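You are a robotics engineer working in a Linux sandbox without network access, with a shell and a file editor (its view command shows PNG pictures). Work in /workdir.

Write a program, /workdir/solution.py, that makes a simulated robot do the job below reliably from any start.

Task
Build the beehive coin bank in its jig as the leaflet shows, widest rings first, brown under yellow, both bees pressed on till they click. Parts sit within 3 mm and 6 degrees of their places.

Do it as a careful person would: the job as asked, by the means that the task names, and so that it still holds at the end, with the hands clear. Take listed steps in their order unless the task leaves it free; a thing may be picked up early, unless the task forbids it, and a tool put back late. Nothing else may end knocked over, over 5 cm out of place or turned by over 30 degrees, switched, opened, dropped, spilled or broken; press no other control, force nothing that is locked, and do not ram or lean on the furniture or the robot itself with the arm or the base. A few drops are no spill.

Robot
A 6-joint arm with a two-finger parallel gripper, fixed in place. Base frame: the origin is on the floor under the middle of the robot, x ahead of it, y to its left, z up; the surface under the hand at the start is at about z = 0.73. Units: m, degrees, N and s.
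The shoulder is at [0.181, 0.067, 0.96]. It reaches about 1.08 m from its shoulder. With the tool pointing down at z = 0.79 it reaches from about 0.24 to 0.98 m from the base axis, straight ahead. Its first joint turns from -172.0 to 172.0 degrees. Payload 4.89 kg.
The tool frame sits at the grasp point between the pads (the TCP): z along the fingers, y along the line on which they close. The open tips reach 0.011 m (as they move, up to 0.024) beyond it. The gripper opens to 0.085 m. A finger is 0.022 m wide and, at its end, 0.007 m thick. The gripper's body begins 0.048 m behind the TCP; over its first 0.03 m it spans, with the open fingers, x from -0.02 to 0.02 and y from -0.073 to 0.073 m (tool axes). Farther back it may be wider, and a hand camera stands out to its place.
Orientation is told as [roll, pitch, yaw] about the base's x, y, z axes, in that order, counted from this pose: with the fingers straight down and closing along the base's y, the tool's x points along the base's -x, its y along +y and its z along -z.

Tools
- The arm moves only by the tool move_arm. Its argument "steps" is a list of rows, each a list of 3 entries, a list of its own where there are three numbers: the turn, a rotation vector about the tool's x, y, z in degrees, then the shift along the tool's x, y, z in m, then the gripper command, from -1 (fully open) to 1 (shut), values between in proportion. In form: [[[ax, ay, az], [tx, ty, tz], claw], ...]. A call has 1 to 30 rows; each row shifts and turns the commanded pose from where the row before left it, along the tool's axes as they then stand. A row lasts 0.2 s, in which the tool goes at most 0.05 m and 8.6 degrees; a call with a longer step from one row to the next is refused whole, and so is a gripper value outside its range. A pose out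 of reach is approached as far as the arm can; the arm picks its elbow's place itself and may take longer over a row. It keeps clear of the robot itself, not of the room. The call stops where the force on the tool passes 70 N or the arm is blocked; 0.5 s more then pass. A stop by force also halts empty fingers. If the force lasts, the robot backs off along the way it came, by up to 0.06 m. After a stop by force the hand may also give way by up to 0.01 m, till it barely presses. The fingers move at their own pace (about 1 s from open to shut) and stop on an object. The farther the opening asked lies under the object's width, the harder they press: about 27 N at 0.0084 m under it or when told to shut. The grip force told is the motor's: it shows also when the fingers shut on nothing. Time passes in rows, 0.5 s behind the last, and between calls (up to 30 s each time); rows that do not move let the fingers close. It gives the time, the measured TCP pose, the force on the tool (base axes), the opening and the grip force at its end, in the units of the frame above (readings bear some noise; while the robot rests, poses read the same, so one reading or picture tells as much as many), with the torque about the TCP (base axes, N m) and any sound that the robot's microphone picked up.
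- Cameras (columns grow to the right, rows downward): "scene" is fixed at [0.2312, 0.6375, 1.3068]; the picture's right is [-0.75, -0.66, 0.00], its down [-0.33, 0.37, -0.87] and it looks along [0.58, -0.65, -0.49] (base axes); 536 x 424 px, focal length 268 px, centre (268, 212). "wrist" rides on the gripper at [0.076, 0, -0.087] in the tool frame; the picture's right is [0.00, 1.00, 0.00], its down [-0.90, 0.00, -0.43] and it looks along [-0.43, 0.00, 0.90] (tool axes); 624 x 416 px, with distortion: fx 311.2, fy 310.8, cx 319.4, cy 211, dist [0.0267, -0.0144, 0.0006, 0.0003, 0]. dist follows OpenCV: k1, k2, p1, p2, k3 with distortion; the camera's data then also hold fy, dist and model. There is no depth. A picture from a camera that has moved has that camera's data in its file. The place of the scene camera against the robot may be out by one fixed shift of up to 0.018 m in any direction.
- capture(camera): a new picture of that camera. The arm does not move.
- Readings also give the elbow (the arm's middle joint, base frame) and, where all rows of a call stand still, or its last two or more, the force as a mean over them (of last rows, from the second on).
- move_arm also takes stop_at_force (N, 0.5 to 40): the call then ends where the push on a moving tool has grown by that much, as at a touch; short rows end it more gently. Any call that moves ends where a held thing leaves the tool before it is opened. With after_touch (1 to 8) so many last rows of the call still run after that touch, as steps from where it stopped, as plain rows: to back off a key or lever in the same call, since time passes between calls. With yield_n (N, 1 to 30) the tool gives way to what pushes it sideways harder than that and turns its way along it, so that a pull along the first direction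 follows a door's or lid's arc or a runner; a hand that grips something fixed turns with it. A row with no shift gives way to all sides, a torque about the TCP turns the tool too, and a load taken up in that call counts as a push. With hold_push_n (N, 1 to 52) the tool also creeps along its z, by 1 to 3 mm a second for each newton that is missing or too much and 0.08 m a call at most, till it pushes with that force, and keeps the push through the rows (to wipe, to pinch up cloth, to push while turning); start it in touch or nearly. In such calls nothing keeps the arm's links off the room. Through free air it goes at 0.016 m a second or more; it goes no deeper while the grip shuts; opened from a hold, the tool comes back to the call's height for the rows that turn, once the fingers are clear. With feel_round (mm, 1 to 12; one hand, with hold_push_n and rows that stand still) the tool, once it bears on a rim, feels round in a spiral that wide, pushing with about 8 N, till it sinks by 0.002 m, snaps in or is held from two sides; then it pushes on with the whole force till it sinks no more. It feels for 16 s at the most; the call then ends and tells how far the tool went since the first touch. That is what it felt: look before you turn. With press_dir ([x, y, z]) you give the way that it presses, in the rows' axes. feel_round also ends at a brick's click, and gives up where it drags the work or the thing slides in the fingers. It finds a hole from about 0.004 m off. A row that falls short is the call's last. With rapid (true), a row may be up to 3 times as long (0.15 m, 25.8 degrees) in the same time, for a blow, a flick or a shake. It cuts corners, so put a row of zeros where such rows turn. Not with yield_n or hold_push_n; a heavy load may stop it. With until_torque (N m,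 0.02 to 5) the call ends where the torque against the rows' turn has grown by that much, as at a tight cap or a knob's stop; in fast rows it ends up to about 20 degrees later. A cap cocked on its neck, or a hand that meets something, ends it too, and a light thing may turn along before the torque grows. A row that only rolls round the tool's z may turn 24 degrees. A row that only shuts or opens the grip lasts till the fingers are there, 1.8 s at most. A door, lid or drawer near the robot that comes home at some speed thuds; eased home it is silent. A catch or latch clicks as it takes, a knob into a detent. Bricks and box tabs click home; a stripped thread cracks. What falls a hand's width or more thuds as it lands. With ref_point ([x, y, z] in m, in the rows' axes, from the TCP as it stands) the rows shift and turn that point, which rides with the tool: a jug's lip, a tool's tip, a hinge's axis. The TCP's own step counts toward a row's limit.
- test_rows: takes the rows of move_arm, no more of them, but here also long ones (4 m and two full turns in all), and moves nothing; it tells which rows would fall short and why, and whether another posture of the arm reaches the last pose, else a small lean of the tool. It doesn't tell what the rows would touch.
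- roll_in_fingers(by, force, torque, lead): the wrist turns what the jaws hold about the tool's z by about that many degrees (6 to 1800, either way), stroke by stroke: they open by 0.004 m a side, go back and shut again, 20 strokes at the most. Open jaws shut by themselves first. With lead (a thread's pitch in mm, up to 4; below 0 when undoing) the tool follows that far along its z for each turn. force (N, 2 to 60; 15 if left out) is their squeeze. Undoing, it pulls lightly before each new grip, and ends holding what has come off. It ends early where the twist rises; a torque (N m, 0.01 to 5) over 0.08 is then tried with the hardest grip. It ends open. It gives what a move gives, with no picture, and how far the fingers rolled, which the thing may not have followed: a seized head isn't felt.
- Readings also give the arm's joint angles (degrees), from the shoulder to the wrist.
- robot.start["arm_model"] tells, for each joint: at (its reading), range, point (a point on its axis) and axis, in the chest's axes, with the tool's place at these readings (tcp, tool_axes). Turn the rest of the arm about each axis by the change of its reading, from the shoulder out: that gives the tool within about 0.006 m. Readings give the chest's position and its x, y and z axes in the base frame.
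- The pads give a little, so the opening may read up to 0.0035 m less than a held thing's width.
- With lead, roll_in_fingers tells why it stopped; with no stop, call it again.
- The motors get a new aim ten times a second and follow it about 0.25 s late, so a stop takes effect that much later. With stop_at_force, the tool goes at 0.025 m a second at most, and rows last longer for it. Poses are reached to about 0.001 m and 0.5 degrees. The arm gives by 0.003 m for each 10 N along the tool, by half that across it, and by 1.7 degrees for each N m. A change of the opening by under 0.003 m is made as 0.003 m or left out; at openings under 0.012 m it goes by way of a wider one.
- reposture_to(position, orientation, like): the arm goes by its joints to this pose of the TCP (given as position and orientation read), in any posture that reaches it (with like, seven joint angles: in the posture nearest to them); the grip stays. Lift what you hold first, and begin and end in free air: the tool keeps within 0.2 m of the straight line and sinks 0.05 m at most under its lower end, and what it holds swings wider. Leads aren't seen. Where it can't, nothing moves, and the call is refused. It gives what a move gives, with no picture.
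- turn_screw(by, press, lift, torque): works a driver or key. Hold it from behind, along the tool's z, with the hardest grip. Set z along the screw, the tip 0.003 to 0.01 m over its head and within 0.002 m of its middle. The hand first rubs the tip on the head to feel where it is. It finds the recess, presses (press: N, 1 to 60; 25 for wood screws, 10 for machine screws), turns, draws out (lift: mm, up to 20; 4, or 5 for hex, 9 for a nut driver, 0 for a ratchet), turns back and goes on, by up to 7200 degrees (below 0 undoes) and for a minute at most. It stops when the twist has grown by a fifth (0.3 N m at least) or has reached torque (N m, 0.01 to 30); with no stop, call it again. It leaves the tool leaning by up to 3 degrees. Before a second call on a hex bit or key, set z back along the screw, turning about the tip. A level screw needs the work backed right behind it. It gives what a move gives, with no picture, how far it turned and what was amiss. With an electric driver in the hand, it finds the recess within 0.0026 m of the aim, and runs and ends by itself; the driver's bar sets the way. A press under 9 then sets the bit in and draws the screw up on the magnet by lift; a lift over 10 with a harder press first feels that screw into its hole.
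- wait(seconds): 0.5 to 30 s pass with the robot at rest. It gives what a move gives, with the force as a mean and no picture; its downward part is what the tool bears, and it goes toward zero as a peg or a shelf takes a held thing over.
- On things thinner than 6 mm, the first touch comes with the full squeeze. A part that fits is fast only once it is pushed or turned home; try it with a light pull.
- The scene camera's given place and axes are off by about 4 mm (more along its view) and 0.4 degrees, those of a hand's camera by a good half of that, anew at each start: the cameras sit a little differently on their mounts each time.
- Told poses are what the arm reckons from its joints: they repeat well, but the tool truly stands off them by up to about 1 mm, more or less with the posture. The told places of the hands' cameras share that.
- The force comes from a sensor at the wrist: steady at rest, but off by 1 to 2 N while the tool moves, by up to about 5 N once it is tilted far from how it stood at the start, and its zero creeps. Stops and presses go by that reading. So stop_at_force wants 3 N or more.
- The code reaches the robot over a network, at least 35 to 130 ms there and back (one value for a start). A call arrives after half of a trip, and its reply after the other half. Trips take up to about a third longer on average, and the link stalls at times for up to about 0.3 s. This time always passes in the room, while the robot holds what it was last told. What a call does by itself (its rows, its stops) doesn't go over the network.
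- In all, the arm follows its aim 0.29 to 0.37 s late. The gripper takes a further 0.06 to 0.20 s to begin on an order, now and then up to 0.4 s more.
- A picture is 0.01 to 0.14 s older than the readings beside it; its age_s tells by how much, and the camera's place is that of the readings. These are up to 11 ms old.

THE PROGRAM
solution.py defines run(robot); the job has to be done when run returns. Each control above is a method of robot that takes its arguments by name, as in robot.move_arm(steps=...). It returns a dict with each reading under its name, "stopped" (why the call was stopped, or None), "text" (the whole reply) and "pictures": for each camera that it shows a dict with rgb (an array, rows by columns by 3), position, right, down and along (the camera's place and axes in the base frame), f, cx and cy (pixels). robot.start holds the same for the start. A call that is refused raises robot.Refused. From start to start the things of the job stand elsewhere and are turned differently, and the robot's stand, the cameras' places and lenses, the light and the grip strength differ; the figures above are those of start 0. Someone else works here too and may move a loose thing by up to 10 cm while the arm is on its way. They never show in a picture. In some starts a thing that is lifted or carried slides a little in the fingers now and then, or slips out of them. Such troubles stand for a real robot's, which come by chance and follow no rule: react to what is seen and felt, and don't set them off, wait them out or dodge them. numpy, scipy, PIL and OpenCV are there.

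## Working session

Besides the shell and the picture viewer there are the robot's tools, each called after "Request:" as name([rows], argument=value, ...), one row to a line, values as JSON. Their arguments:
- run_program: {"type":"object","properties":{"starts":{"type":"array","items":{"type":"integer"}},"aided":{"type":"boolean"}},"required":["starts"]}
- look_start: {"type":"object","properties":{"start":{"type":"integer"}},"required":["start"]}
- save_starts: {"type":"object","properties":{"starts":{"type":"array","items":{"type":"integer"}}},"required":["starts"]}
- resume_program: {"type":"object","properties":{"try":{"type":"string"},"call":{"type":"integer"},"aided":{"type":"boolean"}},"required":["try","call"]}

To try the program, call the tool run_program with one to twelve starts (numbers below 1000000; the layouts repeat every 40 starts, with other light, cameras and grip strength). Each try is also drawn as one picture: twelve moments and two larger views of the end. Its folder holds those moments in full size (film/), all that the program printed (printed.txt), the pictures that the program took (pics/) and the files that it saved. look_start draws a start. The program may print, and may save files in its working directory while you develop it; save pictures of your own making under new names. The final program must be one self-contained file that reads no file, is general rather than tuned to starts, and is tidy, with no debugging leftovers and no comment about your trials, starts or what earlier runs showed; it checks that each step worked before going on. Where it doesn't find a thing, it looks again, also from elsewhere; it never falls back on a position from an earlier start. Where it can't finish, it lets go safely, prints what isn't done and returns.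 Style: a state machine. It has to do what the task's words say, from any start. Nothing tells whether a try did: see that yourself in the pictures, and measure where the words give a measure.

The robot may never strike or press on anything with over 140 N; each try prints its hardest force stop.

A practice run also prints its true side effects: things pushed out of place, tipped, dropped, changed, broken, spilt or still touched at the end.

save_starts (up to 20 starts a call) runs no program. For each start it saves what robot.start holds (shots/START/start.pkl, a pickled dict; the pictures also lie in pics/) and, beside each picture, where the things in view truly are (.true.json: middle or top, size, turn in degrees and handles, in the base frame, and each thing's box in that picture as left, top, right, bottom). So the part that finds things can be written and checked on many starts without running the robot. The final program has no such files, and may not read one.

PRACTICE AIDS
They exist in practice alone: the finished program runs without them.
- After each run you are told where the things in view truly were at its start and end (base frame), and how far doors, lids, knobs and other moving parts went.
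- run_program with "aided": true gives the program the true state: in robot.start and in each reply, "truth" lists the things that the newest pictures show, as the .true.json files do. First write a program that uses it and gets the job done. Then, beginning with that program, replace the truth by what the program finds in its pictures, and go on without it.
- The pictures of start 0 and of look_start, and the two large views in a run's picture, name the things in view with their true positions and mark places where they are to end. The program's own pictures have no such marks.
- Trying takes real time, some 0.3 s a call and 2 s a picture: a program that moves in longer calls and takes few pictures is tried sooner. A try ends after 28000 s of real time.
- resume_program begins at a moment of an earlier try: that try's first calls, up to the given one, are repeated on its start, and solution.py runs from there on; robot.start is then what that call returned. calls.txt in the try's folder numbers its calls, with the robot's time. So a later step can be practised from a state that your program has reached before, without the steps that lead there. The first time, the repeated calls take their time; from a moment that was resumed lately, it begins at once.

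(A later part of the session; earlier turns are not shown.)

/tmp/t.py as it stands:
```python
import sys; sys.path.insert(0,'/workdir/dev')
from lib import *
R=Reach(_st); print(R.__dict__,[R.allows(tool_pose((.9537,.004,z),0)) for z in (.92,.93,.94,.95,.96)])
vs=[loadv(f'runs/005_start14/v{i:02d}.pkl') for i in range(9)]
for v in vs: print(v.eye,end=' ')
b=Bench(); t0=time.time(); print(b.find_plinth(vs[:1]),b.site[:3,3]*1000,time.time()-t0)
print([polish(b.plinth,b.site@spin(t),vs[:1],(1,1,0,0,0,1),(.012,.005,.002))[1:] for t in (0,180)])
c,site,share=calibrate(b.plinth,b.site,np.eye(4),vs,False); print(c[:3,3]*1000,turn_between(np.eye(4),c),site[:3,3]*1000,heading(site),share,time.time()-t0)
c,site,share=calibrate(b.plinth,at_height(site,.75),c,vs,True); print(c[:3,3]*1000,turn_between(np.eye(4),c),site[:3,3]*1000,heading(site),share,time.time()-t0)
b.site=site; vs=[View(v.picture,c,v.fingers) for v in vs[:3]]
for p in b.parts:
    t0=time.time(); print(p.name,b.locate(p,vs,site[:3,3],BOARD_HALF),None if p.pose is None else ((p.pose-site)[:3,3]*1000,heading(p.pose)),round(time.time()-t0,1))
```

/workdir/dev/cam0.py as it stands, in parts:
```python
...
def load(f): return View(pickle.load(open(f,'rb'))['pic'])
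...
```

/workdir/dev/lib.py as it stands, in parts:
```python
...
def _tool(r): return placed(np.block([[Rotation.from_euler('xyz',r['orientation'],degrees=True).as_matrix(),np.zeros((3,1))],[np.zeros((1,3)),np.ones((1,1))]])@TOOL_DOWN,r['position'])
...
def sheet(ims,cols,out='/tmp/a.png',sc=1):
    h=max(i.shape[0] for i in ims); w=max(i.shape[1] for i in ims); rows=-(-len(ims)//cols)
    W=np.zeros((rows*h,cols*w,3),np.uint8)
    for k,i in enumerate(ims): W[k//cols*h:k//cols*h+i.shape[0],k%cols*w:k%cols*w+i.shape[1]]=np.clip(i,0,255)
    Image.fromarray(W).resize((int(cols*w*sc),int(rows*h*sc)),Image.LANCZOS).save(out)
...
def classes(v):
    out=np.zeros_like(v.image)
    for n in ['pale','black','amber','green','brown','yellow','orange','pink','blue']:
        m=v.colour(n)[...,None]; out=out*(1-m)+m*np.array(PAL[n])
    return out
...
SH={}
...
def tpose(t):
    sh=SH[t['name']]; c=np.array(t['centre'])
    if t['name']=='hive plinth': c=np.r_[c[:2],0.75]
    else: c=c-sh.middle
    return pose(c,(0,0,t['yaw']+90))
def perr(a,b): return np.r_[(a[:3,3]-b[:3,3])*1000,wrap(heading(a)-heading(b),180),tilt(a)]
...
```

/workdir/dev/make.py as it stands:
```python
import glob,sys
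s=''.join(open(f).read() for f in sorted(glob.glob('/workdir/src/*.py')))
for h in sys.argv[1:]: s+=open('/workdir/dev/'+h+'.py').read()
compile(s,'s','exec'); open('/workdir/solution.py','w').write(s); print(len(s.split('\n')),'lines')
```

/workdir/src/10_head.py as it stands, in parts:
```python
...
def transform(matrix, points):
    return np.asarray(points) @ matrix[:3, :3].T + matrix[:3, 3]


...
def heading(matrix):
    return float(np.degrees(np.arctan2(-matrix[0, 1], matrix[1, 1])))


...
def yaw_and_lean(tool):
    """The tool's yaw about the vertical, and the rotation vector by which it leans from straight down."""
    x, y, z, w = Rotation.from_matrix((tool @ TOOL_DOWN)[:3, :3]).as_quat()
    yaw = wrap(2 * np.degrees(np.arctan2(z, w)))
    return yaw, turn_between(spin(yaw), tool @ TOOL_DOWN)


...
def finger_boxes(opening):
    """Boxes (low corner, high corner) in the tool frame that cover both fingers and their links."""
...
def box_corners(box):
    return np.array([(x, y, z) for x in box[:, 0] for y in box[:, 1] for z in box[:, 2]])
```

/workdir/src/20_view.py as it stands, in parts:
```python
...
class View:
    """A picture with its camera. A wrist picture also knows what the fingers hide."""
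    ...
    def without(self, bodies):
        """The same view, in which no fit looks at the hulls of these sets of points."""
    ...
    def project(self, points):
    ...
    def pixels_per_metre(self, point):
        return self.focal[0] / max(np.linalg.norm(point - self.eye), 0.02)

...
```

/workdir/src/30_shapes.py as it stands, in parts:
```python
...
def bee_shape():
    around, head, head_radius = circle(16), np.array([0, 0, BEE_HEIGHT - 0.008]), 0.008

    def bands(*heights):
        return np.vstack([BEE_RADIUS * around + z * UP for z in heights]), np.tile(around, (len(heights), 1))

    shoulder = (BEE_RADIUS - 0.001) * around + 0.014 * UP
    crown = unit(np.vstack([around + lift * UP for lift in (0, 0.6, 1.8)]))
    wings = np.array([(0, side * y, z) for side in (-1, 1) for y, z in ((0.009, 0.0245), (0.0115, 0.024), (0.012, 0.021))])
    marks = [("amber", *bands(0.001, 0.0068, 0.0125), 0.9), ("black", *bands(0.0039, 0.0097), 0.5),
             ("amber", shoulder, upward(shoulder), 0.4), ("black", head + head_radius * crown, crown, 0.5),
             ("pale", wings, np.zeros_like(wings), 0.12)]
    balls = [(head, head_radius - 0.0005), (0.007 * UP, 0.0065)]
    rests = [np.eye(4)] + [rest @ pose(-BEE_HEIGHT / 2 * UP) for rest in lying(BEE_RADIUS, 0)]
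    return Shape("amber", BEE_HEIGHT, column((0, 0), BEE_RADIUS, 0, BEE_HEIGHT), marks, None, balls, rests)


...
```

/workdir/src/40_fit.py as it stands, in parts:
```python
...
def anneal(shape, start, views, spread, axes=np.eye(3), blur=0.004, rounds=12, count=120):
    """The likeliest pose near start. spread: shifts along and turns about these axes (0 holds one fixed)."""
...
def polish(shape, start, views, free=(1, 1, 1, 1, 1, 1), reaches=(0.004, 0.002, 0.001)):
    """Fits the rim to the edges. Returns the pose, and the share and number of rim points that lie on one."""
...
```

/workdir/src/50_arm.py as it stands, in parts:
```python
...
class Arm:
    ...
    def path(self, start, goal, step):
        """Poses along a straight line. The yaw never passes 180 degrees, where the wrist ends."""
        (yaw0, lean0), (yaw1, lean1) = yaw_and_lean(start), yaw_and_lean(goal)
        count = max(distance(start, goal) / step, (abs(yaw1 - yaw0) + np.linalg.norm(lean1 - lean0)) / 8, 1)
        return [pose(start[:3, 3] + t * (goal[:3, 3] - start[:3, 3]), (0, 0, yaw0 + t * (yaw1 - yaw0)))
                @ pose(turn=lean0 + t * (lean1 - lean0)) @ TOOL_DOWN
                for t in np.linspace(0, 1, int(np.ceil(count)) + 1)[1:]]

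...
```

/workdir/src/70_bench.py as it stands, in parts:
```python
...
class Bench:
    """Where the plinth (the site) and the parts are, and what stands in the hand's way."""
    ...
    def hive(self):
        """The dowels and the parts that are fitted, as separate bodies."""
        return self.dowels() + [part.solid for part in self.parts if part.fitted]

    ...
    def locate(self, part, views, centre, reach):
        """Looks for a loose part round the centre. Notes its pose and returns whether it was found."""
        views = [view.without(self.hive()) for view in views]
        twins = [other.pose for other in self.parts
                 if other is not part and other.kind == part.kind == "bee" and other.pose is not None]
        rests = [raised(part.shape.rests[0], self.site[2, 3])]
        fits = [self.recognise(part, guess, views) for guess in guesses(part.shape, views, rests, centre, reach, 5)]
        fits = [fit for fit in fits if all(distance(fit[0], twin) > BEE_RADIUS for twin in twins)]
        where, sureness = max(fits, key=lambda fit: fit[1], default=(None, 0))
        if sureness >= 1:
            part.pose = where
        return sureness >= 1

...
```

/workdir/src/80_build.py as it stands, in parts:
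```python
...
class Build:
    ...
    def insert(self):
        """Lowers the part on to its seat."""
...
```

```bash
cd /workdir && sed -i 's/R=Reach(_st)/R=Reach(pickle.load(open("shots\/0\/start.pkl","rb")))/' /tmp/t.py && python3 /tmp/t.py
```

```text
{'base': array([ 0.06, -0.  ,  0.96]), 'aside': np.float64(0.13402358000000003), 'length': np.float64(0.816996272831863), 'wrist': np.float64(0.09995947999999998), 'hand': 0.24205784444404047} [np.True_, np.True_, np.False_, np.False_, np.False_]
[ 0.69 -0.08  1.02] [ 0.65 -0.05  1.01] [ 0.72 -0.11  1.01] [0.61 0.   1.02] [0.68 0.   1.03] [ 0.55 -0.    0.97] [0.69 0.08 1.02] [0.69 0.1  1.01] [ 0.73 -0.    1.02] True [690.75   3.34 750.  ] 1.0834147930145264
[(0.6419753086419753, 104), (0.5432098765432098, 88)]
[-0.9  -2.97  2.43] [ 0.11  0.06 -0.03] [689.9    0.1  749.47] 0.1264965819706481 0.9281974569932685 2.2876369953155518
[-1.33 -2.32  2.12] [0.2  0.15 0.01] [689.92   0.16 750.  ] 0.11777951767499995 0.9281974569932685 3.2446353435516357
widest brown ring False None 2.5
widest yellow ring True (array([ 44.27, 282.1 ,   0.  ]), 0.1838367775035249) 2.5
wide brown ring True (array([107.5, 171.3,   0. ]), -0.16059802047234634) 2.2
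wide yellow ring False None 2.4
narrow brown ring False None 2.3
narrow yellow ring True (array([-40.27, 171.43,   0.  ]), 0.10714797312525268) 2.4
narrowest brown ring False None 2.3
narrowest yellow ring False None 2.4
roof True (array([-118.07,   -0.36,    0.  ]), 0.0963090426734189) 0.9
right bee True (array([ 50.6 , 323.51,   0.  ]), 53.95721023603315) 2.1
left bee True (array([ 40.66, 320.22,   0.  ]), -89.95802995998862) 1.8
pink flower True (array([113.99, -44.74,   0.  ]), 60.706617047323206) 0.8
blue flower True (array([114.71,  44.97,   0.  ]), -113.38671315933395) 0.8
```

```bash
cd /workdir && python3 - <<'E'
p='/workdir/src/30_shapes.py'; s=open(p).read()
s=s.replace('''("black", head + head_radius * crown, crown, 0.5),
             ("pale", wings, np.zeros_like(wings), 0.12)]''','''("black", head + head_radius * crown, crown, 0.5),
             ("amber", head + head_radius * crown, crown, -0.8), ("pale", wings, np.zeros_like(wings), 0.12)]''')
open(p,'w').write(s)
p='/workdir/src/70_bench.py'; s=open(p).read()
s=s.replace('''        views = [view.without(self.hive()) for view in views]
''','''        decoys = [other.solid for other in self.parts
                  if part.kind == "bee" and other.shape.colour == "yellow" and other.pose is not None]
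        views = [view.without(self.hive() + decoys) for view in views]
''')
open(p,'w').write(s)
E
python3 /tmp/t.py | tail -4; python3 dev/make.py hook
```

```text
right bee True (array([-118.75,  -82.75,    0.  ]), 0.45883881883749583) 1.4
left bee True (array([-118.78,   81.74,    0.  ]), -3.7995003666162233) 1.1
pink flower True (array([113.99, -44.74,   0.  ]), 60.706617047323206) 0.9
blue flower True (array([114.71,  44.97,   0.  ]), -113.38671315933395) 0.6
1144 lines
```

Request:
run_program(starts=[14,4], aided=true)

```text
start 14: the program ran to its end; ended at 361 s after 208 calls; force stops 0; side effects: none; picture: runs/009_start14/film.png
truly, at the start (base frame, m): widest brown ring middle [0.735, -0.283, 0.756], turned -90.0 degrees; widest yellow ring middle [0.735, 0.283, 0.756], turned -90.0 degrees; wide brown ring middle [0.798, 0.172, 0.756], turned -90.0 degrees; wide yellow ring middle [0.798, -0.172, 0.756], turned -90.0 degrees; narrow brown ring middle [0.65, -0.172, 0.756], turned -90.0 degrees; narrow yellow ring middle [0.65, 0.172, 0.756], turned -90.0 degrees; narrowest brown ring middle [0.59, 0.283, 0.756], turned -90.0 degrees; narrowest yellow ring middle [0.59, -0.283, 0.756], turned -90.0 degrees; slotted hive roof middle [0.572, 0.0, 0.756], turned -90.0 degrees; pink card flower middle [0.805, -0.045, 0.776], turned -90.0 degrees; blue card flower middle [0.805, 0.045, 0.776], turned -90.0 degrees; bee cap middle [0.572, 0.082, 0.763], turned -90.0 degrees; bee cap middle [0.572, -0.082, 0.763], turned -90.0 degrees; hive plinth middle [0.69, 0.0, 0.82], turned -90.0 degrees; beehive board middle [0.69, 0.0, 0.747], turned -90.0 degrees
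truly, at the end (base frame, m): widest brown ring middle [0.69, 0.0, 0.774], turned -90.0 degrees; widest yellow ring middle [0.69, 0.0, 0.786], turned -90.0 degrees; wide brown ring middle [0.69, -0.001, 0.798], turned -90.0 degrees; wide yellow ring middle [0.69, 0.0, 0.81], turned -90.0 degrees; narrow brown ring middle [0.69, -0.001, 0.822], turned -90.0 degrees; narrow yellow ring middle [0.69, 0.0, 0.834], turned -90.0 degrees; narrowest brown ring middle [0.69, 0.0, 0.846], turned -90.0 degrees; narrowest yellow ring middle [0.689, 0.0, 0.858], turned -90.0 degrees; slotted hive roof middle [0.69, 0.0, 0.87], turned -90.0 degrees; pink card flower middle [0.654, 0.068, 0.782], turned -83.0 degrees; blue card flower middle [0.654, -0.068, 0.782], turned -83.0 degrees; bee cap middle [0.69, 0.022, 0.891], turned -90.0 degrees; bee cap middle [0.69, -0.022, 0.891], turned -90.0 degrees; hive plinth middle [0.69, 0.0, 0.82], turned -90.0 degrees; beehive board middle [0.69, 0.0, 0.747], turned -90.0 degrees
left bee find grasp carry align insert press verify next_part
blue flower find grasp carry align insert recover verify next_part
The beehive is built.
last: finish clock 361.1

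start 4: the program ran to its end; ended at 370 s after 194 calls; force stops 0; side effects: none; picture: runs/009_start4/film.png
truly, at the start (base frame, m): widest brown ring middle [0.885, -0.233, 0.756], turned -90.0 degrees; widest yellow ring middle [0.885, 0.333, 0.756], turned -90.0 degrees; wide brown ring middle [0.948, 0.222, 0.756], turned -90.0 degrees; wide yellow ring middle [0.948, -0.122, 0.756], turned -90.0 degrees; narrow brown ring middle [0.8, -0.122, 0.756], turned -90.0 degrees; narrow yellow ring middle [0.8, 0.222, 0.756], turned -90.0 degrees; narrowest brown ring middle [0.74, 0.333, 0.756], turned -90.0 degrees; narrowest yellow ring middle [0.74, -0.233, 0.756], turned -90.0 degrees; slotted hive roof middle [0.722, 0.05, 0.756], turned -90.0 degrees; pink card flower middle [0.955, 0.005, 0.776], turned -90.0 degrees; blue card flower middle [0.955, 0.095, 0.776], turned -90.0 degrees; bee cap middle [0.722, 0.132, 0.763], turned -90.0 degrees; bee cap middle [0.722, -0.032, 0.763], turned -90.0 degrees
truly, at the end (base frame, m): widest brown ring middle [0.84, 0.05, 0.774], turned -90.0 degrees; widest yellow ring middle [0.84, 0.049, 0.786], turned -90.0 degrees; wide brown ring middle [0.839, 0.05, 0.798], turned -90.0 degrees; wide yellow ring middle [0.84, 0.05, 0.81], turned -90.0 degrees; narrow brown ring middle [0.84, 0.051, 0.822], turned -90.0 degrees; narrow yellow ring middle [0.84, 0.05, 0.834], turned -90.0 degrees; narrowest brown ring middle [0.839, 0.049, 0.846], turned -90.0 degrees; narrowest yellow ring middle [0.839, 0.05, 0.858], turned -90.0 degrees; slotted hive roof middle [0.84, 0.05, 0.87], turned -90.0 degrees; pink card flower middle [0.955, 0.005, 0.776], turned -90.0 degrees; bee cap middle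 [0.84, 0.028, 0.891], turned -90.0 degrees; bee cap middle [0.722, -0.032, 0.763], turned -90.0 degrees; hive plinth middle [0.84, 0.05, 0.82], turned -90.0 degrees; beehive board middle [0.84, 0.05, 0.747], turned -90.0 degrees
widest brown ring find grasp carry recover search find grasp carry align insert verify next_part
narrowest yellow ring find grasp carry recover search find grasp carry align insert verify next_part
roof find grasp carry align recover verify next_part
right bee find search find grasp carry align insert press verify next_part
Giving up: the left bee is nowhere to be seen.
Not done: left bee, pink flower, blue flower
last: find search finish clock 370.3
```

```bash
cd /workdir && cat runs/009_start14/trace.txt | cut -c1-170; tail -52 runs/009_start4/trace.txt | cut -c1-170
```

```text
   1    0.0 cpu 1.0 find_plinth:                     w85.0 f0.0  
  16   31.3 cpu 2.5 calibrate:                       w0.0 f20.1 site [690.    0.2 749.8] -0.01 mount [-0.9 -3.3  1.7] [0.1 0.4 0.8] 
  16   31.3 cpu25.8 survey:                          w0.0 f20.1 + + + + + + + + + + + + + 
  16   31.3 cpu 0.0 next_part:                       w0.0 f20.1  
  19   62.4 cpu 0.7 find:widest brown ring           w28.1 f0.1 err [-0.1  0.2 -0.2] yaw 0.0 tilt 0.0/0 
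  22   68.0 cpu 0.0 grasp:widest brown ring          w12.9 f17.5 held [ -0.  -43.6  25.2]  
  23   71.7 cpu 0.0 carry:widest brown ring          w12.9 f17.9 held [ -0.  -43.6  25.2]  
  24   71.7 cpu 0.1 align:widest brown ring          w12.9 f17.9 held [  0.1 -43.2  24.4] err [-0.6 -0.3  0.4] yaw -0.4 tilt 0.2/0 
  27   80.4 cpu 0.0 insert:widest brown ring         w22.6 f0.0  
  30   83.3 cpu 0.1 verify:widest brown ring         w22.6 f0.1  
  30   83.3 cpu 0.0 next_part:widest brown ring      w22.6 f0.1  
  33   88.2 cpu 0.8 find:widest yellow ring          w28.1 f0.0 err [-0.1  0.1 -0.2] yaw 0.0 tilt 0.0/0 
  36   93.8 cpu 0.0 grasp:widest yellow ring         w12.9 f17.3 held [  0.1 -43.6  25.8]  
  37   97.6 cpu 0.0 carry:widest yellow ring         w13.3 f25.5 held [  0.1 -43.6  25.8]  
  38   97.6 cpu 0.1 align:widest yellow ring         w13.3 f25.5 held [  0.5 -42.8  29.4] err [-0.6 -0.5  0.1] yaw -0.3 tilt 3.5/4 
  41  105.9 cpu 0.0 insert:widest yellow ring        w22.6 f0.0  
  44  108.8 cpu 0.1 verify:widest yellow ring        w22.6 f0.1  
  44  108.8 cpu 0.0 next_part:widest yellow ring     w22.6 f0.1  
  47  113.2 cpu 0.6 find:wide brown ring             w28.1 f0.1 err [ 0.1  0.  -0.2] yaw -0.0 tilt 0.0/0 
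  50  118.6 cpu 0.0 grasp:wide brown ring            w12.9 f17.3 held [ -0.8 -38.4  24.8]  
  51  122.0 cpu 0.0 carry:wide brown ring            w12.9 f17.8 held [ -0.8 -38.4  24.8]  
  52  122.0 cpu 0.1 align:wide brown ring            w12.9 f17.8 held [ -0.8 -38.4  24.7] err [ 0.4 -0.1 -0.1] yaw 0.1 tilt 0.4/0 
  55  129.7 cpu 0.0 insert:wide brown ring           w22.6 f0.0  
  58  132.6 cpu 0.1 verify:wide brown ring           w22.6 f0.1  
  58  132.6 cpu 0.0 next_part:wide brown ring        w22.6 f0.1  
  61  137.1 cpu 0.8 find:wide yellow ring            w28.1 f0.0 err [-0.   0.1 -0.2] yaw -0.1 tilt 0.0/0 
  64  142.3 cpu 0.1 grasp:wide yellow ring           w12.9 f17.8 held [ -0.5 -38.4  24.8]  
  65  145.7 cpu 0.0 carry:wide yellow ring           w12.9 f18.0 held [ -0.5 -38.4  24.8]  
  66  145.7 cpu 0.1 align:wide yellow ring           w12.9 f18.0 held [  0.5 -38.   23.8] err [-0.5 -0.   0.9] yaw 0.0 tilt 0.1/0 
  69  153.2 cpu 0.0 insert:wide yellow ring          w22.6 f0.1  
  72  155.9 cpu 0.1 verify:wide yellow ring          w22.6 f0.1  
  72  155.9 cpu 0.0 next_part:wide yellow ring       w22.6 f0.1  
  75  160.2 cpu 0.5 find:narrow brown ring           w28.1 f0.0 err [-0.1  0.3 -0.2] yaw 0.1 tilt 0.0/0 
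  78  165.6 cpu 0.0 grasp:narrow brown ring          w12.9 f18.3 held [ -0.  -33.2  25.4]  
  79  168.8 cpu 0.0 carry:narrow brown ring          w12.9 f17.4 held [ -0.  -33.2  25.4]  
  80  168.8 cpu 0.1 align:narrow brown ring          w12.9 f17.4 held [  0.3 -32.9  27.4] err [ 0.  -0.5  0.8] yaw 0.1 tilt 0.5/0 
  83  175.8 cpu 0.0 insert:narrow brown ring         w22.6 f0.0  
  86  178.5 cpu 0.1 verify:narrow brown ring         w22.6 f0.0  
  86  178.5 cpu 0.0 next_part:narrow brown ring      w22.6 f0.0  
  89  182.8 cpu 0.5 find:narrow yellow ring          w28.1 f0.1 err [ 0.2  0.5 -0.2] yaw 0.1 tilt 0.0/0 
  92  188.3 cpu 0.1 grasp:narrow yellow ring         w12.9 f17.8 held [  0.2 -33.2  25.4]  
  93  191.5 cpu 0.0 carry:narrow yellow ring         w12.9 f17.9 held [  0.2 -33.2  25.4]  
  94  191.5 cpu 0.1 align:narrow yellow ring         w12.9 f17.9 held [  0.4 -32.8  24.9] err [-0.1  0.2  0.1] yaw -0.1 tilt 0.2/0 
  97  198.0 cpu 0.0 insert:narrow yellow ring        w22.6 f0.1  
 100  200.7 cpu 0.1 verify:narrow yellow ring        w22.6 f0.0  
 100  200.7 cpu 0.0 next_part:narrow yellow ring     w22.6 f0.0  
 103  205.5 cpu 0.4 find:narrowest brown ring        w28.1 f0.1 err [ 0.3  0.1 -0.2] yaw 0.1 tilt 0.0/0 
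 106  210.8 cpu 0.0 grasp:narrowest brown ring       w12.9 f17.6 held [ -0.3 -28.   25.4]  
 107  214.5 cpu 0.0 carry:narrowest brown ring       w12.9 f17.6 held [ -0.3 -28.   25.4]  
 108  214.5 cpu 0.1 align:narrowest brown ring       w12.9 f17.6 held [ -0.4 -27.7  24.7] err [-0.2 -0.5  0.7] yaw -0.1 tilt 0.1/0 
 111  220.4 cpu 0.0 insert:narrowest brown ring      w22.6 f0.1  
 114  223.0 cpu 0.1 verify:narrowest brown ring      w22.6 f0.1  
 114  223.0 cpu 0.0 next_part:narrowest brown ring   w22.6 f0.1  
 117  227.9 cpu 0.6 find:narrowest yellow ring       w28.1 f0.0 err [-0.1  0.  -0.2] yaw 0.1 tilt 0.0/0 
 120  232.9 cpu 0.0 grasp:narrowest yellow ring      w12.9 f17.8 held [ -0.2 -28.   26.1]  
 121  236.7 cpu 0.0 carry:narrowest yellow ring      w12.9 f18.0 held [ -0.2 -28.   26.1]  
 122  236.7 cpu 0.1 align:narrowest yellow ring      w12.9 f18.0 held [  0.2 -27.6  25.4] err [ 0.  -0.2  0.8] yaw 0.0 tilt 0.2/0 
 125  242.2 cpu 0.0 insert:narrowest yellow ring     w22.6 f0.1  
 128  244.7 cpu 0.1 verify:narrowest yellow ring     w22.6 f0.1  
 128  244.7 cpu 0.0 next_part:narrowest yellow ring  w22.6 f0.1  
 131  248.8 cpu 0.8 find:roof                        w75.7 f0.0 err [-0.3  0.1 -0.2] yaw 0.0 tilt 0.0/0 
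 134  254.4 cpu 0.1 grasp:roof                       w58.5 f17.3 held [ 0.2  0.  20.3]  
 135  257.4 cpu 0.0 carry:roof                       w58.5 f16.9 held [ 0.2  0.  20.3]  
 136  257.4 cpu 0.1 align:roof                       w58.5 f16.9 held [ 0.6  0.1 18.8] err [-0.2 -0.7  1. ] yaw 0.5 tilt 0.3/0 
 139  262.4 cpu 0.0 insert:roof                      w68.6 f0.0  
 142  264.9 cpu 0.1 verify:roof                      w68.6 f0.1  
 142  264.9 cpu 0.0 next_part:roof                   w68.6 f0.1  
 145  269.6 cpu 0.5 find:right bee                   w35.9 f0.0 err [-0.2  0.2 -0.2] yaw 0.5 tilt 0.0/0 
 148  274.9 cpu 0.0 grasp:right bee                  w18.3 f25.8 held [ 0.   0.  27.2]  
 149  277.9 cpu 0.0 carry:right bee                  w18.3 f26.7 held [ 0.   0.  27.2]  
 150  277.9 cpu 0.2 align:right bee                  w18.3 f26.7 held [ 0.  -0.  28.3] err [ 0.6  0.7 -1.4] yaw 0.0 tilt 0.3/0 
 153  282.6 cpu 0.0 insert:right bee                 w28.1 f0.1  ['snap']
 156  285.0 cpu 0.2 verify:right bee                 w28.1 f0.0  
 156  285.0 cpu 0.0 next_part:right bee              w28.1 f0.0  
 159  289.0 cpu 0.6 find:left bee                    w35.9 f0.0 err [-0.1  1.  -0.2] yaw -0.5 tilt 0.0/0 
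 162  294.2 cpu 0.1 grasp:left bee                   w18.3 f25.8 held [ 0.1  0.  27. ]  
 163  297.2 cpu 0.0 carry:left bee                   w18.3 f26.1 held [ 0.1  0.  27. ]  
 164  297.2 cpu 0.2 align:left bee                   w18.3 f26.1 held [ 0.1  0.  29. ] err [-0.4  1.2 -2. ] yaw -0.1 tilt 0.3/0 
 167  302.1 cpu 0.0 insert:left bee                  w28.1 f0.0  
 172  309.2 cpu 0.0 press:left bee                   w0.0 f21.1  ['snap']
 175  311.7 cpu 0.2 verify:left bee                  w0.0 f21.2  
 175  311.7 cpu 0.0 next_part:left bee               w0.0 f21.2  
 178  315.9 cpu 0.4 find:pink flower                 w44.5 f0.0 err [-0.2 -0.2 -0.2] yaw -4.8 tilt 0.0/0 
 181  321.0 cpu 0.1 grasp:pink flower                w25.0 f2.1 held [ 0.1  0.  59.7]  
 183  326.5 cpu 0.1 carry:pink flower                w25.0 f2.1 held [ 0.1  0.  59.7]  
 184  326.5 cpu 0.1 align:pink flower                w25.0 f2.1 held [ 0.1  0.  62.5] err [ 0.2 -0.4  0. ] yaw -7.0 tilt 0.1/0 
 187  331.2 cpu 0.0 insert:pink flower               w37.1 f0.0  
 190  334.1 cpu 0.1 verify:pink flower               w37.1 f0.0  
 190  334.1 cpu 0.0 next_part:pink flower            w37.1 f0.0  
 193  338.3 cpu 0.5 find:blue flower                 w44.5 f0.0 err [ 0.  -0.3 -0.2] yaw -6.7 tilt 0.0/0 
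 197  344.9 cpu 0.1 grasp:blue flower                w25.0 f1.7 held [-0.6  0.  59.8]  
 199  350.5 cpu 0.1 carry:blue flower                w25.0 f1.9 held [-0.6  0.  59.8]  
 200  350.5 cpu 0.1 align:blue flower                w25.0 f1.9 held [-0.6  0.  60.2] err [ 0.4  0.  -0.9] yaw -6.0 tilt 0.1/0 
 202  353.6 cpu 0.0 insert:blue flower               w25.0 f2.1 held [-0.6  0.  60.2]  
 203  354.9 cpu 0.0 recover:blue flower              w36.7 f0.0  
 206  357.8 cpu 0.1 verify:blue flower               w36.7 f0.1  
 206  357.8 cpu 0.0 next_part:blue flower            w36.7 f0.1  
 208  361.1 cpu 0.0 finish:                          w36.7 f0.2  
  89  194.2 cpu 0.1 grasp:narrow brown ring          w12.7 f15.2 held [ -0.2 -33.2  26.2]  
  90  197.4 cpu 0.0 carry:narrow brown ring          w12.7 f14.9 held [ -0.2 -33.2  26.2]  
  91  197.4 cpu 0.1 align:narrow brown ring          w12.7 f14.9 held [ -0.  -32.1  27.5] err [-0.6  1.3  0.7] yaw 0.5 tilt 2.3/2 
  94  204.5 cpu 0.0 insert:narrow brown ring         w23.3 f0.1  
  97  207.2 cpu 0.1 verify:narrow brown ring         w23.3 f0.1  
  97  207.2 cpu 0.0 next_part:narrow brown ring      w23.3 f0.1  
 100  211.5 cpu 0.4 find:narrow yellow ring          w28.1 f0.0 err [-0.5  2.3  0.2] yaw 0.3 tilt 0.0/0 
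 103  217.5 cpu 0.0 grasp:narrow yellow ring         w12.7 f16.2 held [  0.5 -33.2  25. ]  
 104  220.7 cpu 0.0 carry:narrow yellow ring         w12.7 f15.8 held [  0.5 -33.2  25. ]  
 105  220.7 cpu 0.1 align:narrow yellow ring         w12.7 f15.8 held [  1.  -32.8  24.5] err [-0.7  0.9  1.2] yaw 0.5 tilt 0.4/0 
 108  227.3 cpu 0.0 insert:narrow yellow ring        w22.8 f0.1  
 111  230.0 cpu 0.1 verify:narrow yellow ring        w22.8 f0.1  
 111  230.0 cpu 0.0 next_part:narrow yellow ring     w22.8 f0.1  
 114  234.9 cpu 0.7 find:narrowest brown ring        w28.1 f0.1 err [-0.7  1.9  0.2] yaw 0.2 tilt 0.0/0 
 117  241.2 cpu 0.0 grasp:narrowest brown ring       w12.7 f15.4 held [ -0.4 -28.   25.5]  
 118  245.0 cpu 0.0 carry:narrowest brown ring       w12.7 f16.0 held [ -0.4 -28.   25.5]  
 119  245.0 cpu 0.1 align:narrowest brown ring       w12.7 f16.0 held [ -0.5 -27.5  24.9] err [-0.4  1.2  0.7] yaw 0.3 tilt 0.5/0 
 122  251.1 cpu 0.0 insert:narrowest brown ring      w22.8 f0.0  
 125  253.8 cpu 0.1 verify:narrowest brown ring      w22.8 f0.0  
 125  253.8 cpu 0.0 next_part:narrowest brown ring   w22.8 f0.0  
 128  258.7 cpu 0.5 find:narrowest yellow ring       w28.1 f0.2 err [0.3 1.6 0.2] yaw 0.3 tilt 0.0/0 
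 131  264.8 cpu 0.0 grasp:narrowest yellow ring      w12.7 f15.7 held [ -0.1 -28.   25.8]  
 132  267.3 cpu 0.0 carry:narrowest yellow ring      w10.1 f0.0 held [ -0.1 -28.   25.8]  ['thud']
 133  268.6 cpu 0.0 recover:narrowest yellow ring    w23.3 f0.0  
 136  274.6 cpu 0.8 search:narrowest yellow ring     w85.2 f0.0 err [1.  1.7 0.2] yaw 0.3 tilt 0.0/0 
 139  280.6 cpu 0.5 find:narrowest yellow ring       w28.3 f0.1 err [0.3 1.2 0.2] yaw 0.2 tilt 0.0/0 
 142  286.7 cpu 0.0 grasp:narrowest yellow ring      w12.7 f15.1 held [ -0.1 -28.   26.2]  
 143  290.3 cpu 0.0 carry:narrowest yellow ring      w12.7 f15.4 held [ -0.1 -28.   26.2]  
 144  290.3 cpu 0.1 align:narrowest yellow ring      w12.7 f15.4 held [  0.6 -27.4  26. ] err [-0.1  1.4  0.6] yaw 0.3 tilt 0.3/0 
 147  295.7 cpu 0.0 insert:narrowest yellow ring     w22.8 f0.0  
 150  298.2 cpu 0.1 verify:narrowest yellow ring     w22.8 f0.1  
 150  298.2 cpu 0.0 next_part:narrowest yellow ring  w22.8 f0.1  
 153  302.5 cpu 0.7 find:roof                        w74.9 f0.1 err [-0.4  1.9  0.2] yaw 0.3 tilt 0.0/0 
 156  308.8 cpu 0.1 grasp:roof                       w58.3 f15.5 held [ 0.4  0.  20.1]  
 157  311.8 cpu 0.0 carry:roof                       w58.3 f16.2 held [ 0.4  0.  20.1]  
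 158  311.8 cpu 0.1 align:roof                       w58.3 f16.2 held [ 0.4  0.  20.1] err [0.5 2.5 0.4] yaw 0.4 tilt 0.2/0 
 159  313.3 cpu 0.0 recover:roof                     w68.9 f0.1  
 162  315.8 cpu 0.1 verify:roof                      w68.9 f0.0  
 162  315.8 cpu 0.0 next_part:roof                   w68.9 f0.0  
 162  315.8 cpu 0.0 find:right bee                   w68.9 f0.0  
 167  324.8 cpu 1.0 search:right bee                 w84.7 f0.1 err [-1.1  1.8  0.2] yaw 2.9 tilt 0.0/0 
 170  329.0 cpu 0.5 find:right bee                   w36.5 f0.0 err [-0.5  2.8  0.2] yaw 0.3 tilt 0.0/0 
 173  334.4 cpu 0.0 grasp:right bee                  w18.5 f26.9 held [ 0.2  0.  26.9]  
 174  337.5 cpu 0.0 carry:right bee                  w18.5 f26.5 held [ 0.2  0.  26.9]  
 175  337.5 cpu 0.2 align:right bee                  w18.5 f26.5 held [ 0.2  0.  29.4] err [ 0.3  2.2 -2.8] yaw 0.1 tilt 0.1/0 
 178  342.5 cpu 0.0 insert:right bee                 w28.1 f0.0  
 183  349.7 cpu 0.0 press:right bee                  w0.0 f21.7  ['snap']
 186  352.2 cpu 0.2 verify:right bee                 w0.0 f22.5  
 186  352.2 cpu 0.0 next_part:right bee              w0.0 f22.5  
 186  352.2 cpu 0.0 find:left bee                    w0.0 f22.5  
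 193  367.7 cpu 1.3 search:left bee                  w85.2 f0.1  
 194  370.3 cpu 0.0 finish:left bee                  w85.2 f0.0  
```

View /workdir/runs/009_start14/film.png

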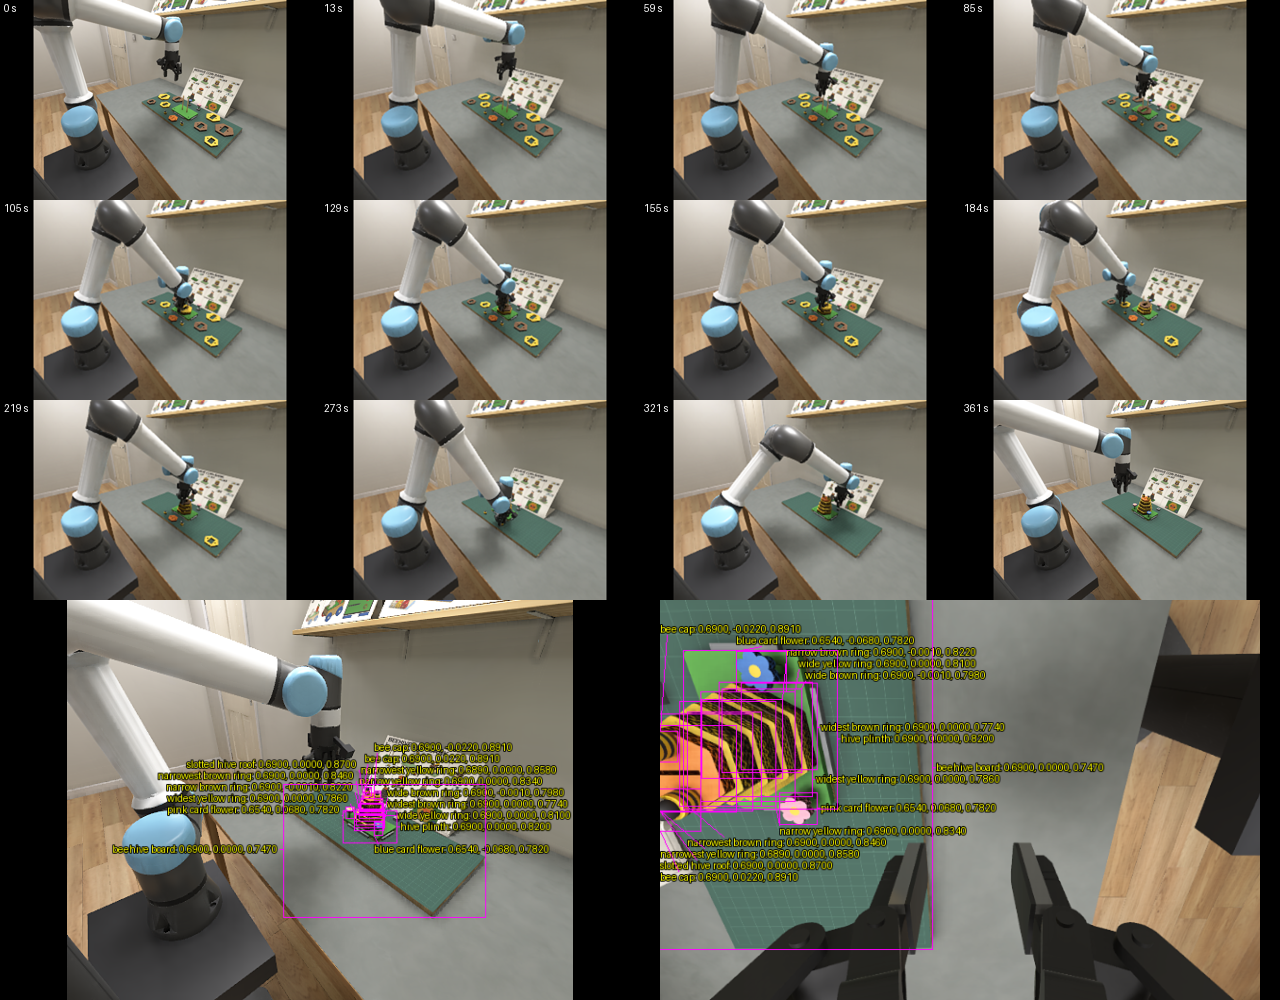

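```bash
cd /workdir && head -22 runs/009_start4/trace.txt | cut -c1-170; ls runs/009_start4/pics | head -8; head -5 runs/009_start4/calls.txt | cut -c1-150; cat >> dev/lib.py <<'E'
class Run:
    def __init__(s,d):
        s.d=d; s.log=pickle.load(open(d+'/log.pkl','rb')); s.states=[(n,i,pickle.loads(b)) for n,i,b in pickle.load(open(d+'/states.pkl','rb'))]
        s.caps=[i for i,e in enumerate(s.log) if e[0]=='capture']
        s.files=sorted(glob.glob(d+'/pics/*.png')); s.files=[f for f in s.files if not f.split('/')[-1].startswith('000_')]
        assert len(s.files)==len(s.caps),(len(s.files),len(s.caps))
    def state(s,i): return [x for x in s.states if x[1]<=i][-1][2]
    def find(s,pat): return [i for i in s.caps if pat in s.log[i][1]]
    def reply(s,i): return [e[3] for e in s.log[:i+1] if 'position' in e[3]][-1]
    def tool(s,i): return _tool(s.reply(i))
    def view(s,i,corr=None):
        f=s.files[s.caps.index(i)]; p=json.load(open(f[:-4]+'.json')); p['rgb']=np.array(Image.open(f).convert('RGB'))
        if 'scene' in f: return View(p)
        v=View(p,s.states[-1][2]['corr'] if corr is None else corr,[transform(s.tool(i),box_corners(b)) for b in finger_boxes(s.reply(i)['gripper_width'])]); v.truth=s.log[i][3].get('truth'); return v
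    def bench(s,i):
        st=s.state(i); b=Bench(); b.site=st['site'] if i>s.states[2][1] else s.states[2][2]['site']; b.stands=st['stands']
        for p,(w,f) in zip(b.parts,st['parts']): p.pose,p.fitted=w,f
        return b
E
cat > /tmp/t.py <<'E'
import sys; sys.path.insert(0,'/workdir/dev')
from lib import *
ims=[]; sh=SH['bee cap']
for d in ('runs/009_start4','runs/009_start14'):
  r=Run(d)
  for i in r.find('calibrate')[:3]+r.find('search:left')+r.find('find:right'):
    v=r.view(i)
    for t in v.truth:
        if t['name']=='bee cap' and t['centre'][2]<0.8:
            P=tpose(t); c=v.project(transform(P,sh.middle))
            if not(10<c[0]<610 and 10<c[1]<405): continue
            Q,s=anneal(sh,P,[v],(0.002,0.002,0,0,0,20),blur=0.002); print(i,round(s,2),perr(Q,P),round(v.pixels_per_metre(P[:3,3])))
            x,y=c.astype(int)+30; ims+=[cv2.resize(np.pad(a,((30,30),(30,30),(0,0)))[y-25:y+25,x-25:x+25],None,fx=3,fy=3,interpolation=0) for a in (v.image,classes(v))]
sheet(ims,10)
E
python3 /tmp/t.py
```

```text
   1    0.0 cpu 0.8 find_plinth:                     w85.2 f0.1  
  16   32.3 cpu 2.3 calibrate:                       w0.0 f20.8 site [839.6  52.4 750.2] 0.28 mount [-0.6  0.2 -3.8] [-1.4  0.2 -2.5] 
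  16   32.3 cpu27.0 survey:                          w0.0 f20.8 + + + + + + + + + - - - + 
  16   32.3 cpu 0.0 next_part:                       w0.0 f20.8  
  19   64.8 cpu 0.8 find:widest brown ring           w28.1 f0.0 err [0.5 1.8 0.2] yaw 0.3 tilt 0.0/0 
  22   71.2 cpu 0.0 grasp:widest brown ring          w12.7 f15.6 held [  0.  -43.6  26.6]  
  23   72.7 cpu 0.0 carry:widest brown ring          w10.1 f0.2 held [  0.  -43.6  26.6]  
  24   74.1 cpu 0.0 recover:widest brown ring        w22.8 f0.1  
  27   79.6 cpu 1.4 search:widest brown ring         w85.2 f0.0 err [1.2 2.3 0.2] yaw 0.5 tilt 0.0/0 
  30   86.2 cpu 0.8 find:widest brown ring           w28.3 f0.1 err [0.5 1.1 0.2] yaw 0.5 tilt 0.0/0 
  33   92.6 cpu 0.0 grasp:widest brown ring          w12.7 f15.9 held [  0.2 -43.6  25.7]  
  34   96.4 cpu 0.0 carry:widest brown ring          w12.7 f15.7 held [  0.2 -43.6  25.7]  
  35   96.4 cpu 0.1 align:widest brown ring          w12.7 f15.7 held [  0.3 -43.1  25. ] err [-0.2  1.6  1.1] yaw 0.0 tilt 0.4/1 
  38  105.3 cpu 0.0 insert:widest brown ring         w22.8 f0.0  
  41  108.3 cpu 0.1 verify:widest brown ring         w22.8 f0.1  
  41  108.3 cpu 0.0 next_part:widest brown ring      w22.8 f0.1  
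  44  113.4 cpu 0.8 find:widest yellow ring          w28.1 f0.1 err [-0.5  2.3  0.2] yaw 0.3 tilt 0.0/0 
  47  119.8 cpu 0.0 grasp:widest yellow ring         w12.7 f15.6 held [ -0.3 -43.6  25.4]  
  48  123.6 cpu 0.0 carry:widest yellow ring         w12.7 f15.6 held [ -0.3 -43.6  25.4]  
  49  123.6 cpu 0.1 align:widest yellow ring         w12.7 f15.6 held [ -0.5 -42.9  24.9] err [-0.6  1.1  1. ] yaw 0.7 tilt 0.4/0 
  52  131.8 cpu 0.0 insert:widest yellow ring        w22.8 f0.0  
  55  134.7 cpu 0.1 verify:widest yellow ring        w22.8 f0.1  
000_scene.json
000_scene.png
000_wrist.json
000_wrist.png
001_scene.json
001_scene.png
003_wrist.json
003_wrist.png
1 0.1 s capture
2 3.7 s move_arm
3 3.8 s capture
4 8.1 s move_arm
5 8.2 s capture
2 0.4 [-0.83  2.48  0.   -0.21  0.  ] 806
2 0.49 [-0.05  0.83  0.   -0.26  0.  ] 797
4 0.41 [-1.51  3.04  0.    1.46  0.  ] 742
4 0.51 [-0.7   1.29  0.   -1.26  0.  ] 799
6 0.41 [-2.08  1.82  0.    3.08  0.  ] 799
6 0.46 [-0.66  0.37  0.   -0.55  0.  ] 737
188 0.52 [0.15 0.97 0.   0.22 0.  ] 846
192 0.49 [-0.91  1.79  0.   -0.59  0.  ] 830
169 0.67 [-0.53  2.83  0.    0.28  0.  ] 1616
2 0.51 [ 0.03  0.89  0.   -0.18  0.  ] 816
2 0.57 [-0.18 -0.42  0.   -0.09  0.  ] 811
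4 0.52 [-0.48  0.39  0.   -0.11  0.  ] 747
4 0.63 [-0.38 -0.2   0.   -0.87  0.  ] 809
6 0.57 [-0.62  0.06  0.    1.    0.  ] 810
6 0.59 [-0.66 -0.15  0.    0.56  0.  ] 747
144 0.75 [-0.02  0.98  0.   -5.53  0.  ] 1050
144 0.71 [-0.18  0.01  0.    0.54  0.  ] 1660
```

View /tmp/a.png

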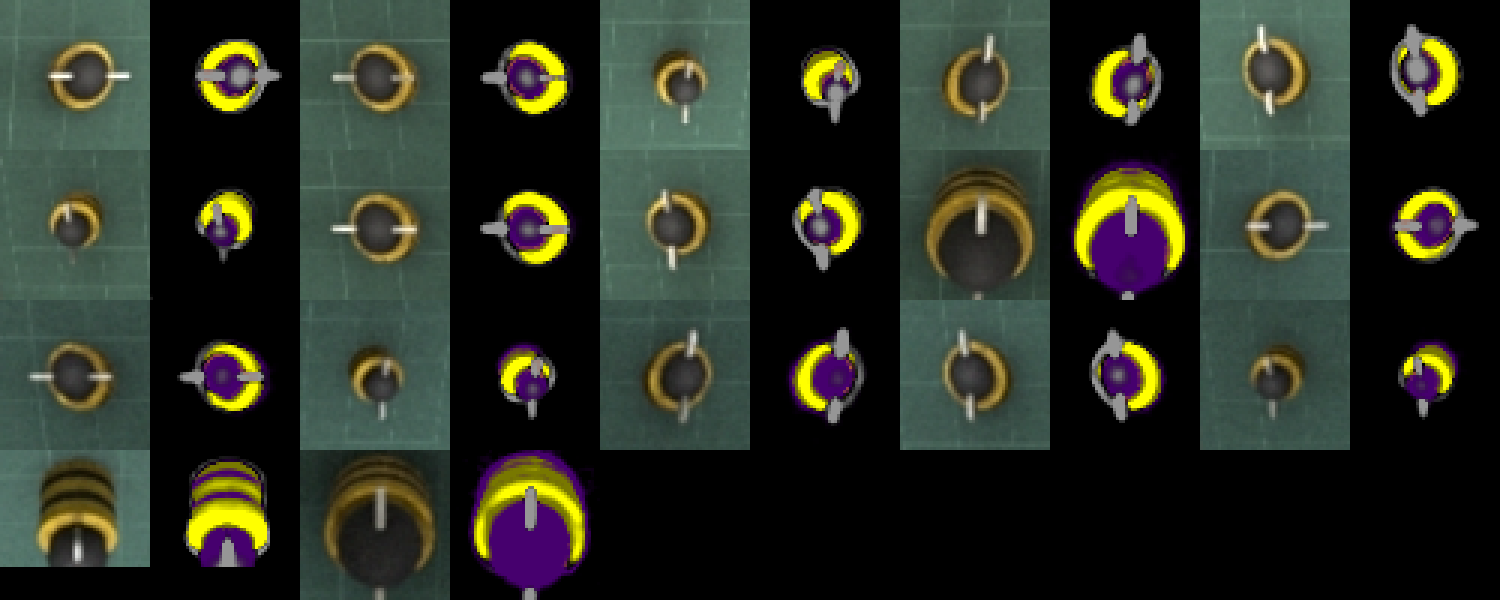

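```bash
cd /workdir && cat > /tmp/t.py <<'E'
import sys; sys.path.insert(0,'/workdir/dev')
from lib import *
for d in sys.argv[1:]:
  r=Run(d)
  for i in r.find('calibrate')+r.find('align'):
    v=r.view(i); b=r.bench(i); st=r.state(i); hide=b.hive()
    part=next((p for p in b.parts if p.name==st['part']),None); e=''
    if st['held'] is not None:
        H=r.tool(i)@r.state(i+1)['held'] if r.state(i+1)['held'] is not None else r.tool(i)@st['held']; hide.append(transform(H,part.shape.solid))
        c=transform(H,part.shape.middle); t=min(v.truth,key=lambda t:np.linalg.norm(c-t['centre'])); e=(c-t['centre'])*1000
    W,share,hits=polish(b.plinth,b.site,[v.without(hide)],(1,1,0,0,0,1),(0.004,0.002,0.001))
    print(i,st['part'],round(yaw_and_lean(r.tool(i))[0]),(W[:2,3]*1000+25)%50-25+[10,0],round(heading(W),2),round(share,2),hits,'held',e)
E
python3 /tmp/t.py runs/009_start4 runs/009_start14
```

```text
2 None 0 [-0.28  2.38] 0.29 0.99 150 held 
4 None 90 [-0.39  2.27] 0.25 0.98 158 held 
6 None -90 [-0.43  2.55] 0.28 0.94 153 held 
9 None -90 [-0.39  2.41] 0.34 0.98 126 held 
11 None 90 [-0.42  2.41] 0.24 0.98 126 held 
34 widest brown ring 91 [0.07 2.31] 0.08 1.0 76 held [-0.17  1.58  1.09]
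48 widest yellow ring 90 [-0.9   2.71] 0.5 1.0 76 held [-0.58  1.06  0.99]
62 wide brown ring 90 [-0.69  2.43] 0.38 0.99 80 held [-0.34  1.99  0.91]
76 wide yellow ring 90 [-0.84  2.35] 0.48 0.99 80 held [-0.68  1.21  0.98]
90 narrow brown ring 90 [-0.77  2.31] 0.42 0.94 85 held [-0.62  1.27  0.67]
104 narrow yellow ring 90 [-0.47  1.71] 0.74 0.8 69 held [-0.71  0.89  1.16]
118 narrowest brown ring 90 [0.05 1.68] 0.22 0.75 55 held [-0.43  1.2   0.67]
143 narrowest yellow ring 91 [-0.15  1.66] 0.28 0.79 57 held [-0.06  1.42  0.57]
157 roof 90 [-0.05  2.51] 0.29 1.0 66 held [0.53 2.51 0.36]
174 right bee 90 [-0.24  2.33] 0.44 1.0 67 held [ 0.33  2.21 -2.79]
2 None 0 [0.07 0.29] -0.03 0.99 150 held 
4 None 90 [0.11 0.12] -0.06 0.99 160 held 
6 None -90 [0.01 0.22] 0.04 0.96 156 held 
9 None -90 [0.07 0.21] 0.05 0.99 124 held 
11 None 90 [0.04 0.23] -0.02 0.99 130 held 
23 widest brown ring 90 [0.02 0.28] -0.12 0.99 77 held [-0.57 -0.32  0.39]
37 widest yellow ring 90 [-0.    0.19] 0.46 0.97 75 held [-0.63 -0.48  0.09]
51 wide brown ring 90 [-0.19  0.29] 0.66 0.88 73 held [ 0.44 -0.07 -0.12]
65 wide yellow ring 90 [-0.52  0.03] 0.48 0.99 82 held [-0.49 -0.02  0.89]
79 narrow brown ring 90 [0.01 0.39] 0.04 0.86 76 held [ 0.04 -0.54  0.82]
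93 narrow yellow ring 90 [-0.07  0.54] 0.22 0.94 83 held [-0.12  0.21  0.14]
107 narrowest brown ring 90 [0.3  0.29] 0.02 0.99 73 held [-0.19 -0.51  0.74]
121 narrowest yellow ring 90 [0.28 0.1 ] -0.01 0.95 70 held [ 0.03 -0.21  0.75]
135 roof 90 [0.09 0.26] 0.12 0.96 64 held [-0.2  -0.7   0.95]
149 right bee 90 [-0.22  0.62] 0.16 1.0 67 held [ 0.62  0.69 -1.39]
163 left bee 90 [-0.06 -0.21] 0.12 0.94 64 held [-0.42  1.2  -1.98]
183 pink flower 90 [-0.43  0.07] -0.06 0.75 27 held [ 0.24 -0.42  0.04]
199 blue flower 90 [-0.02 -1.96] 0.14 0.55 36 held [ 0.4   0.03 -0.87]
```

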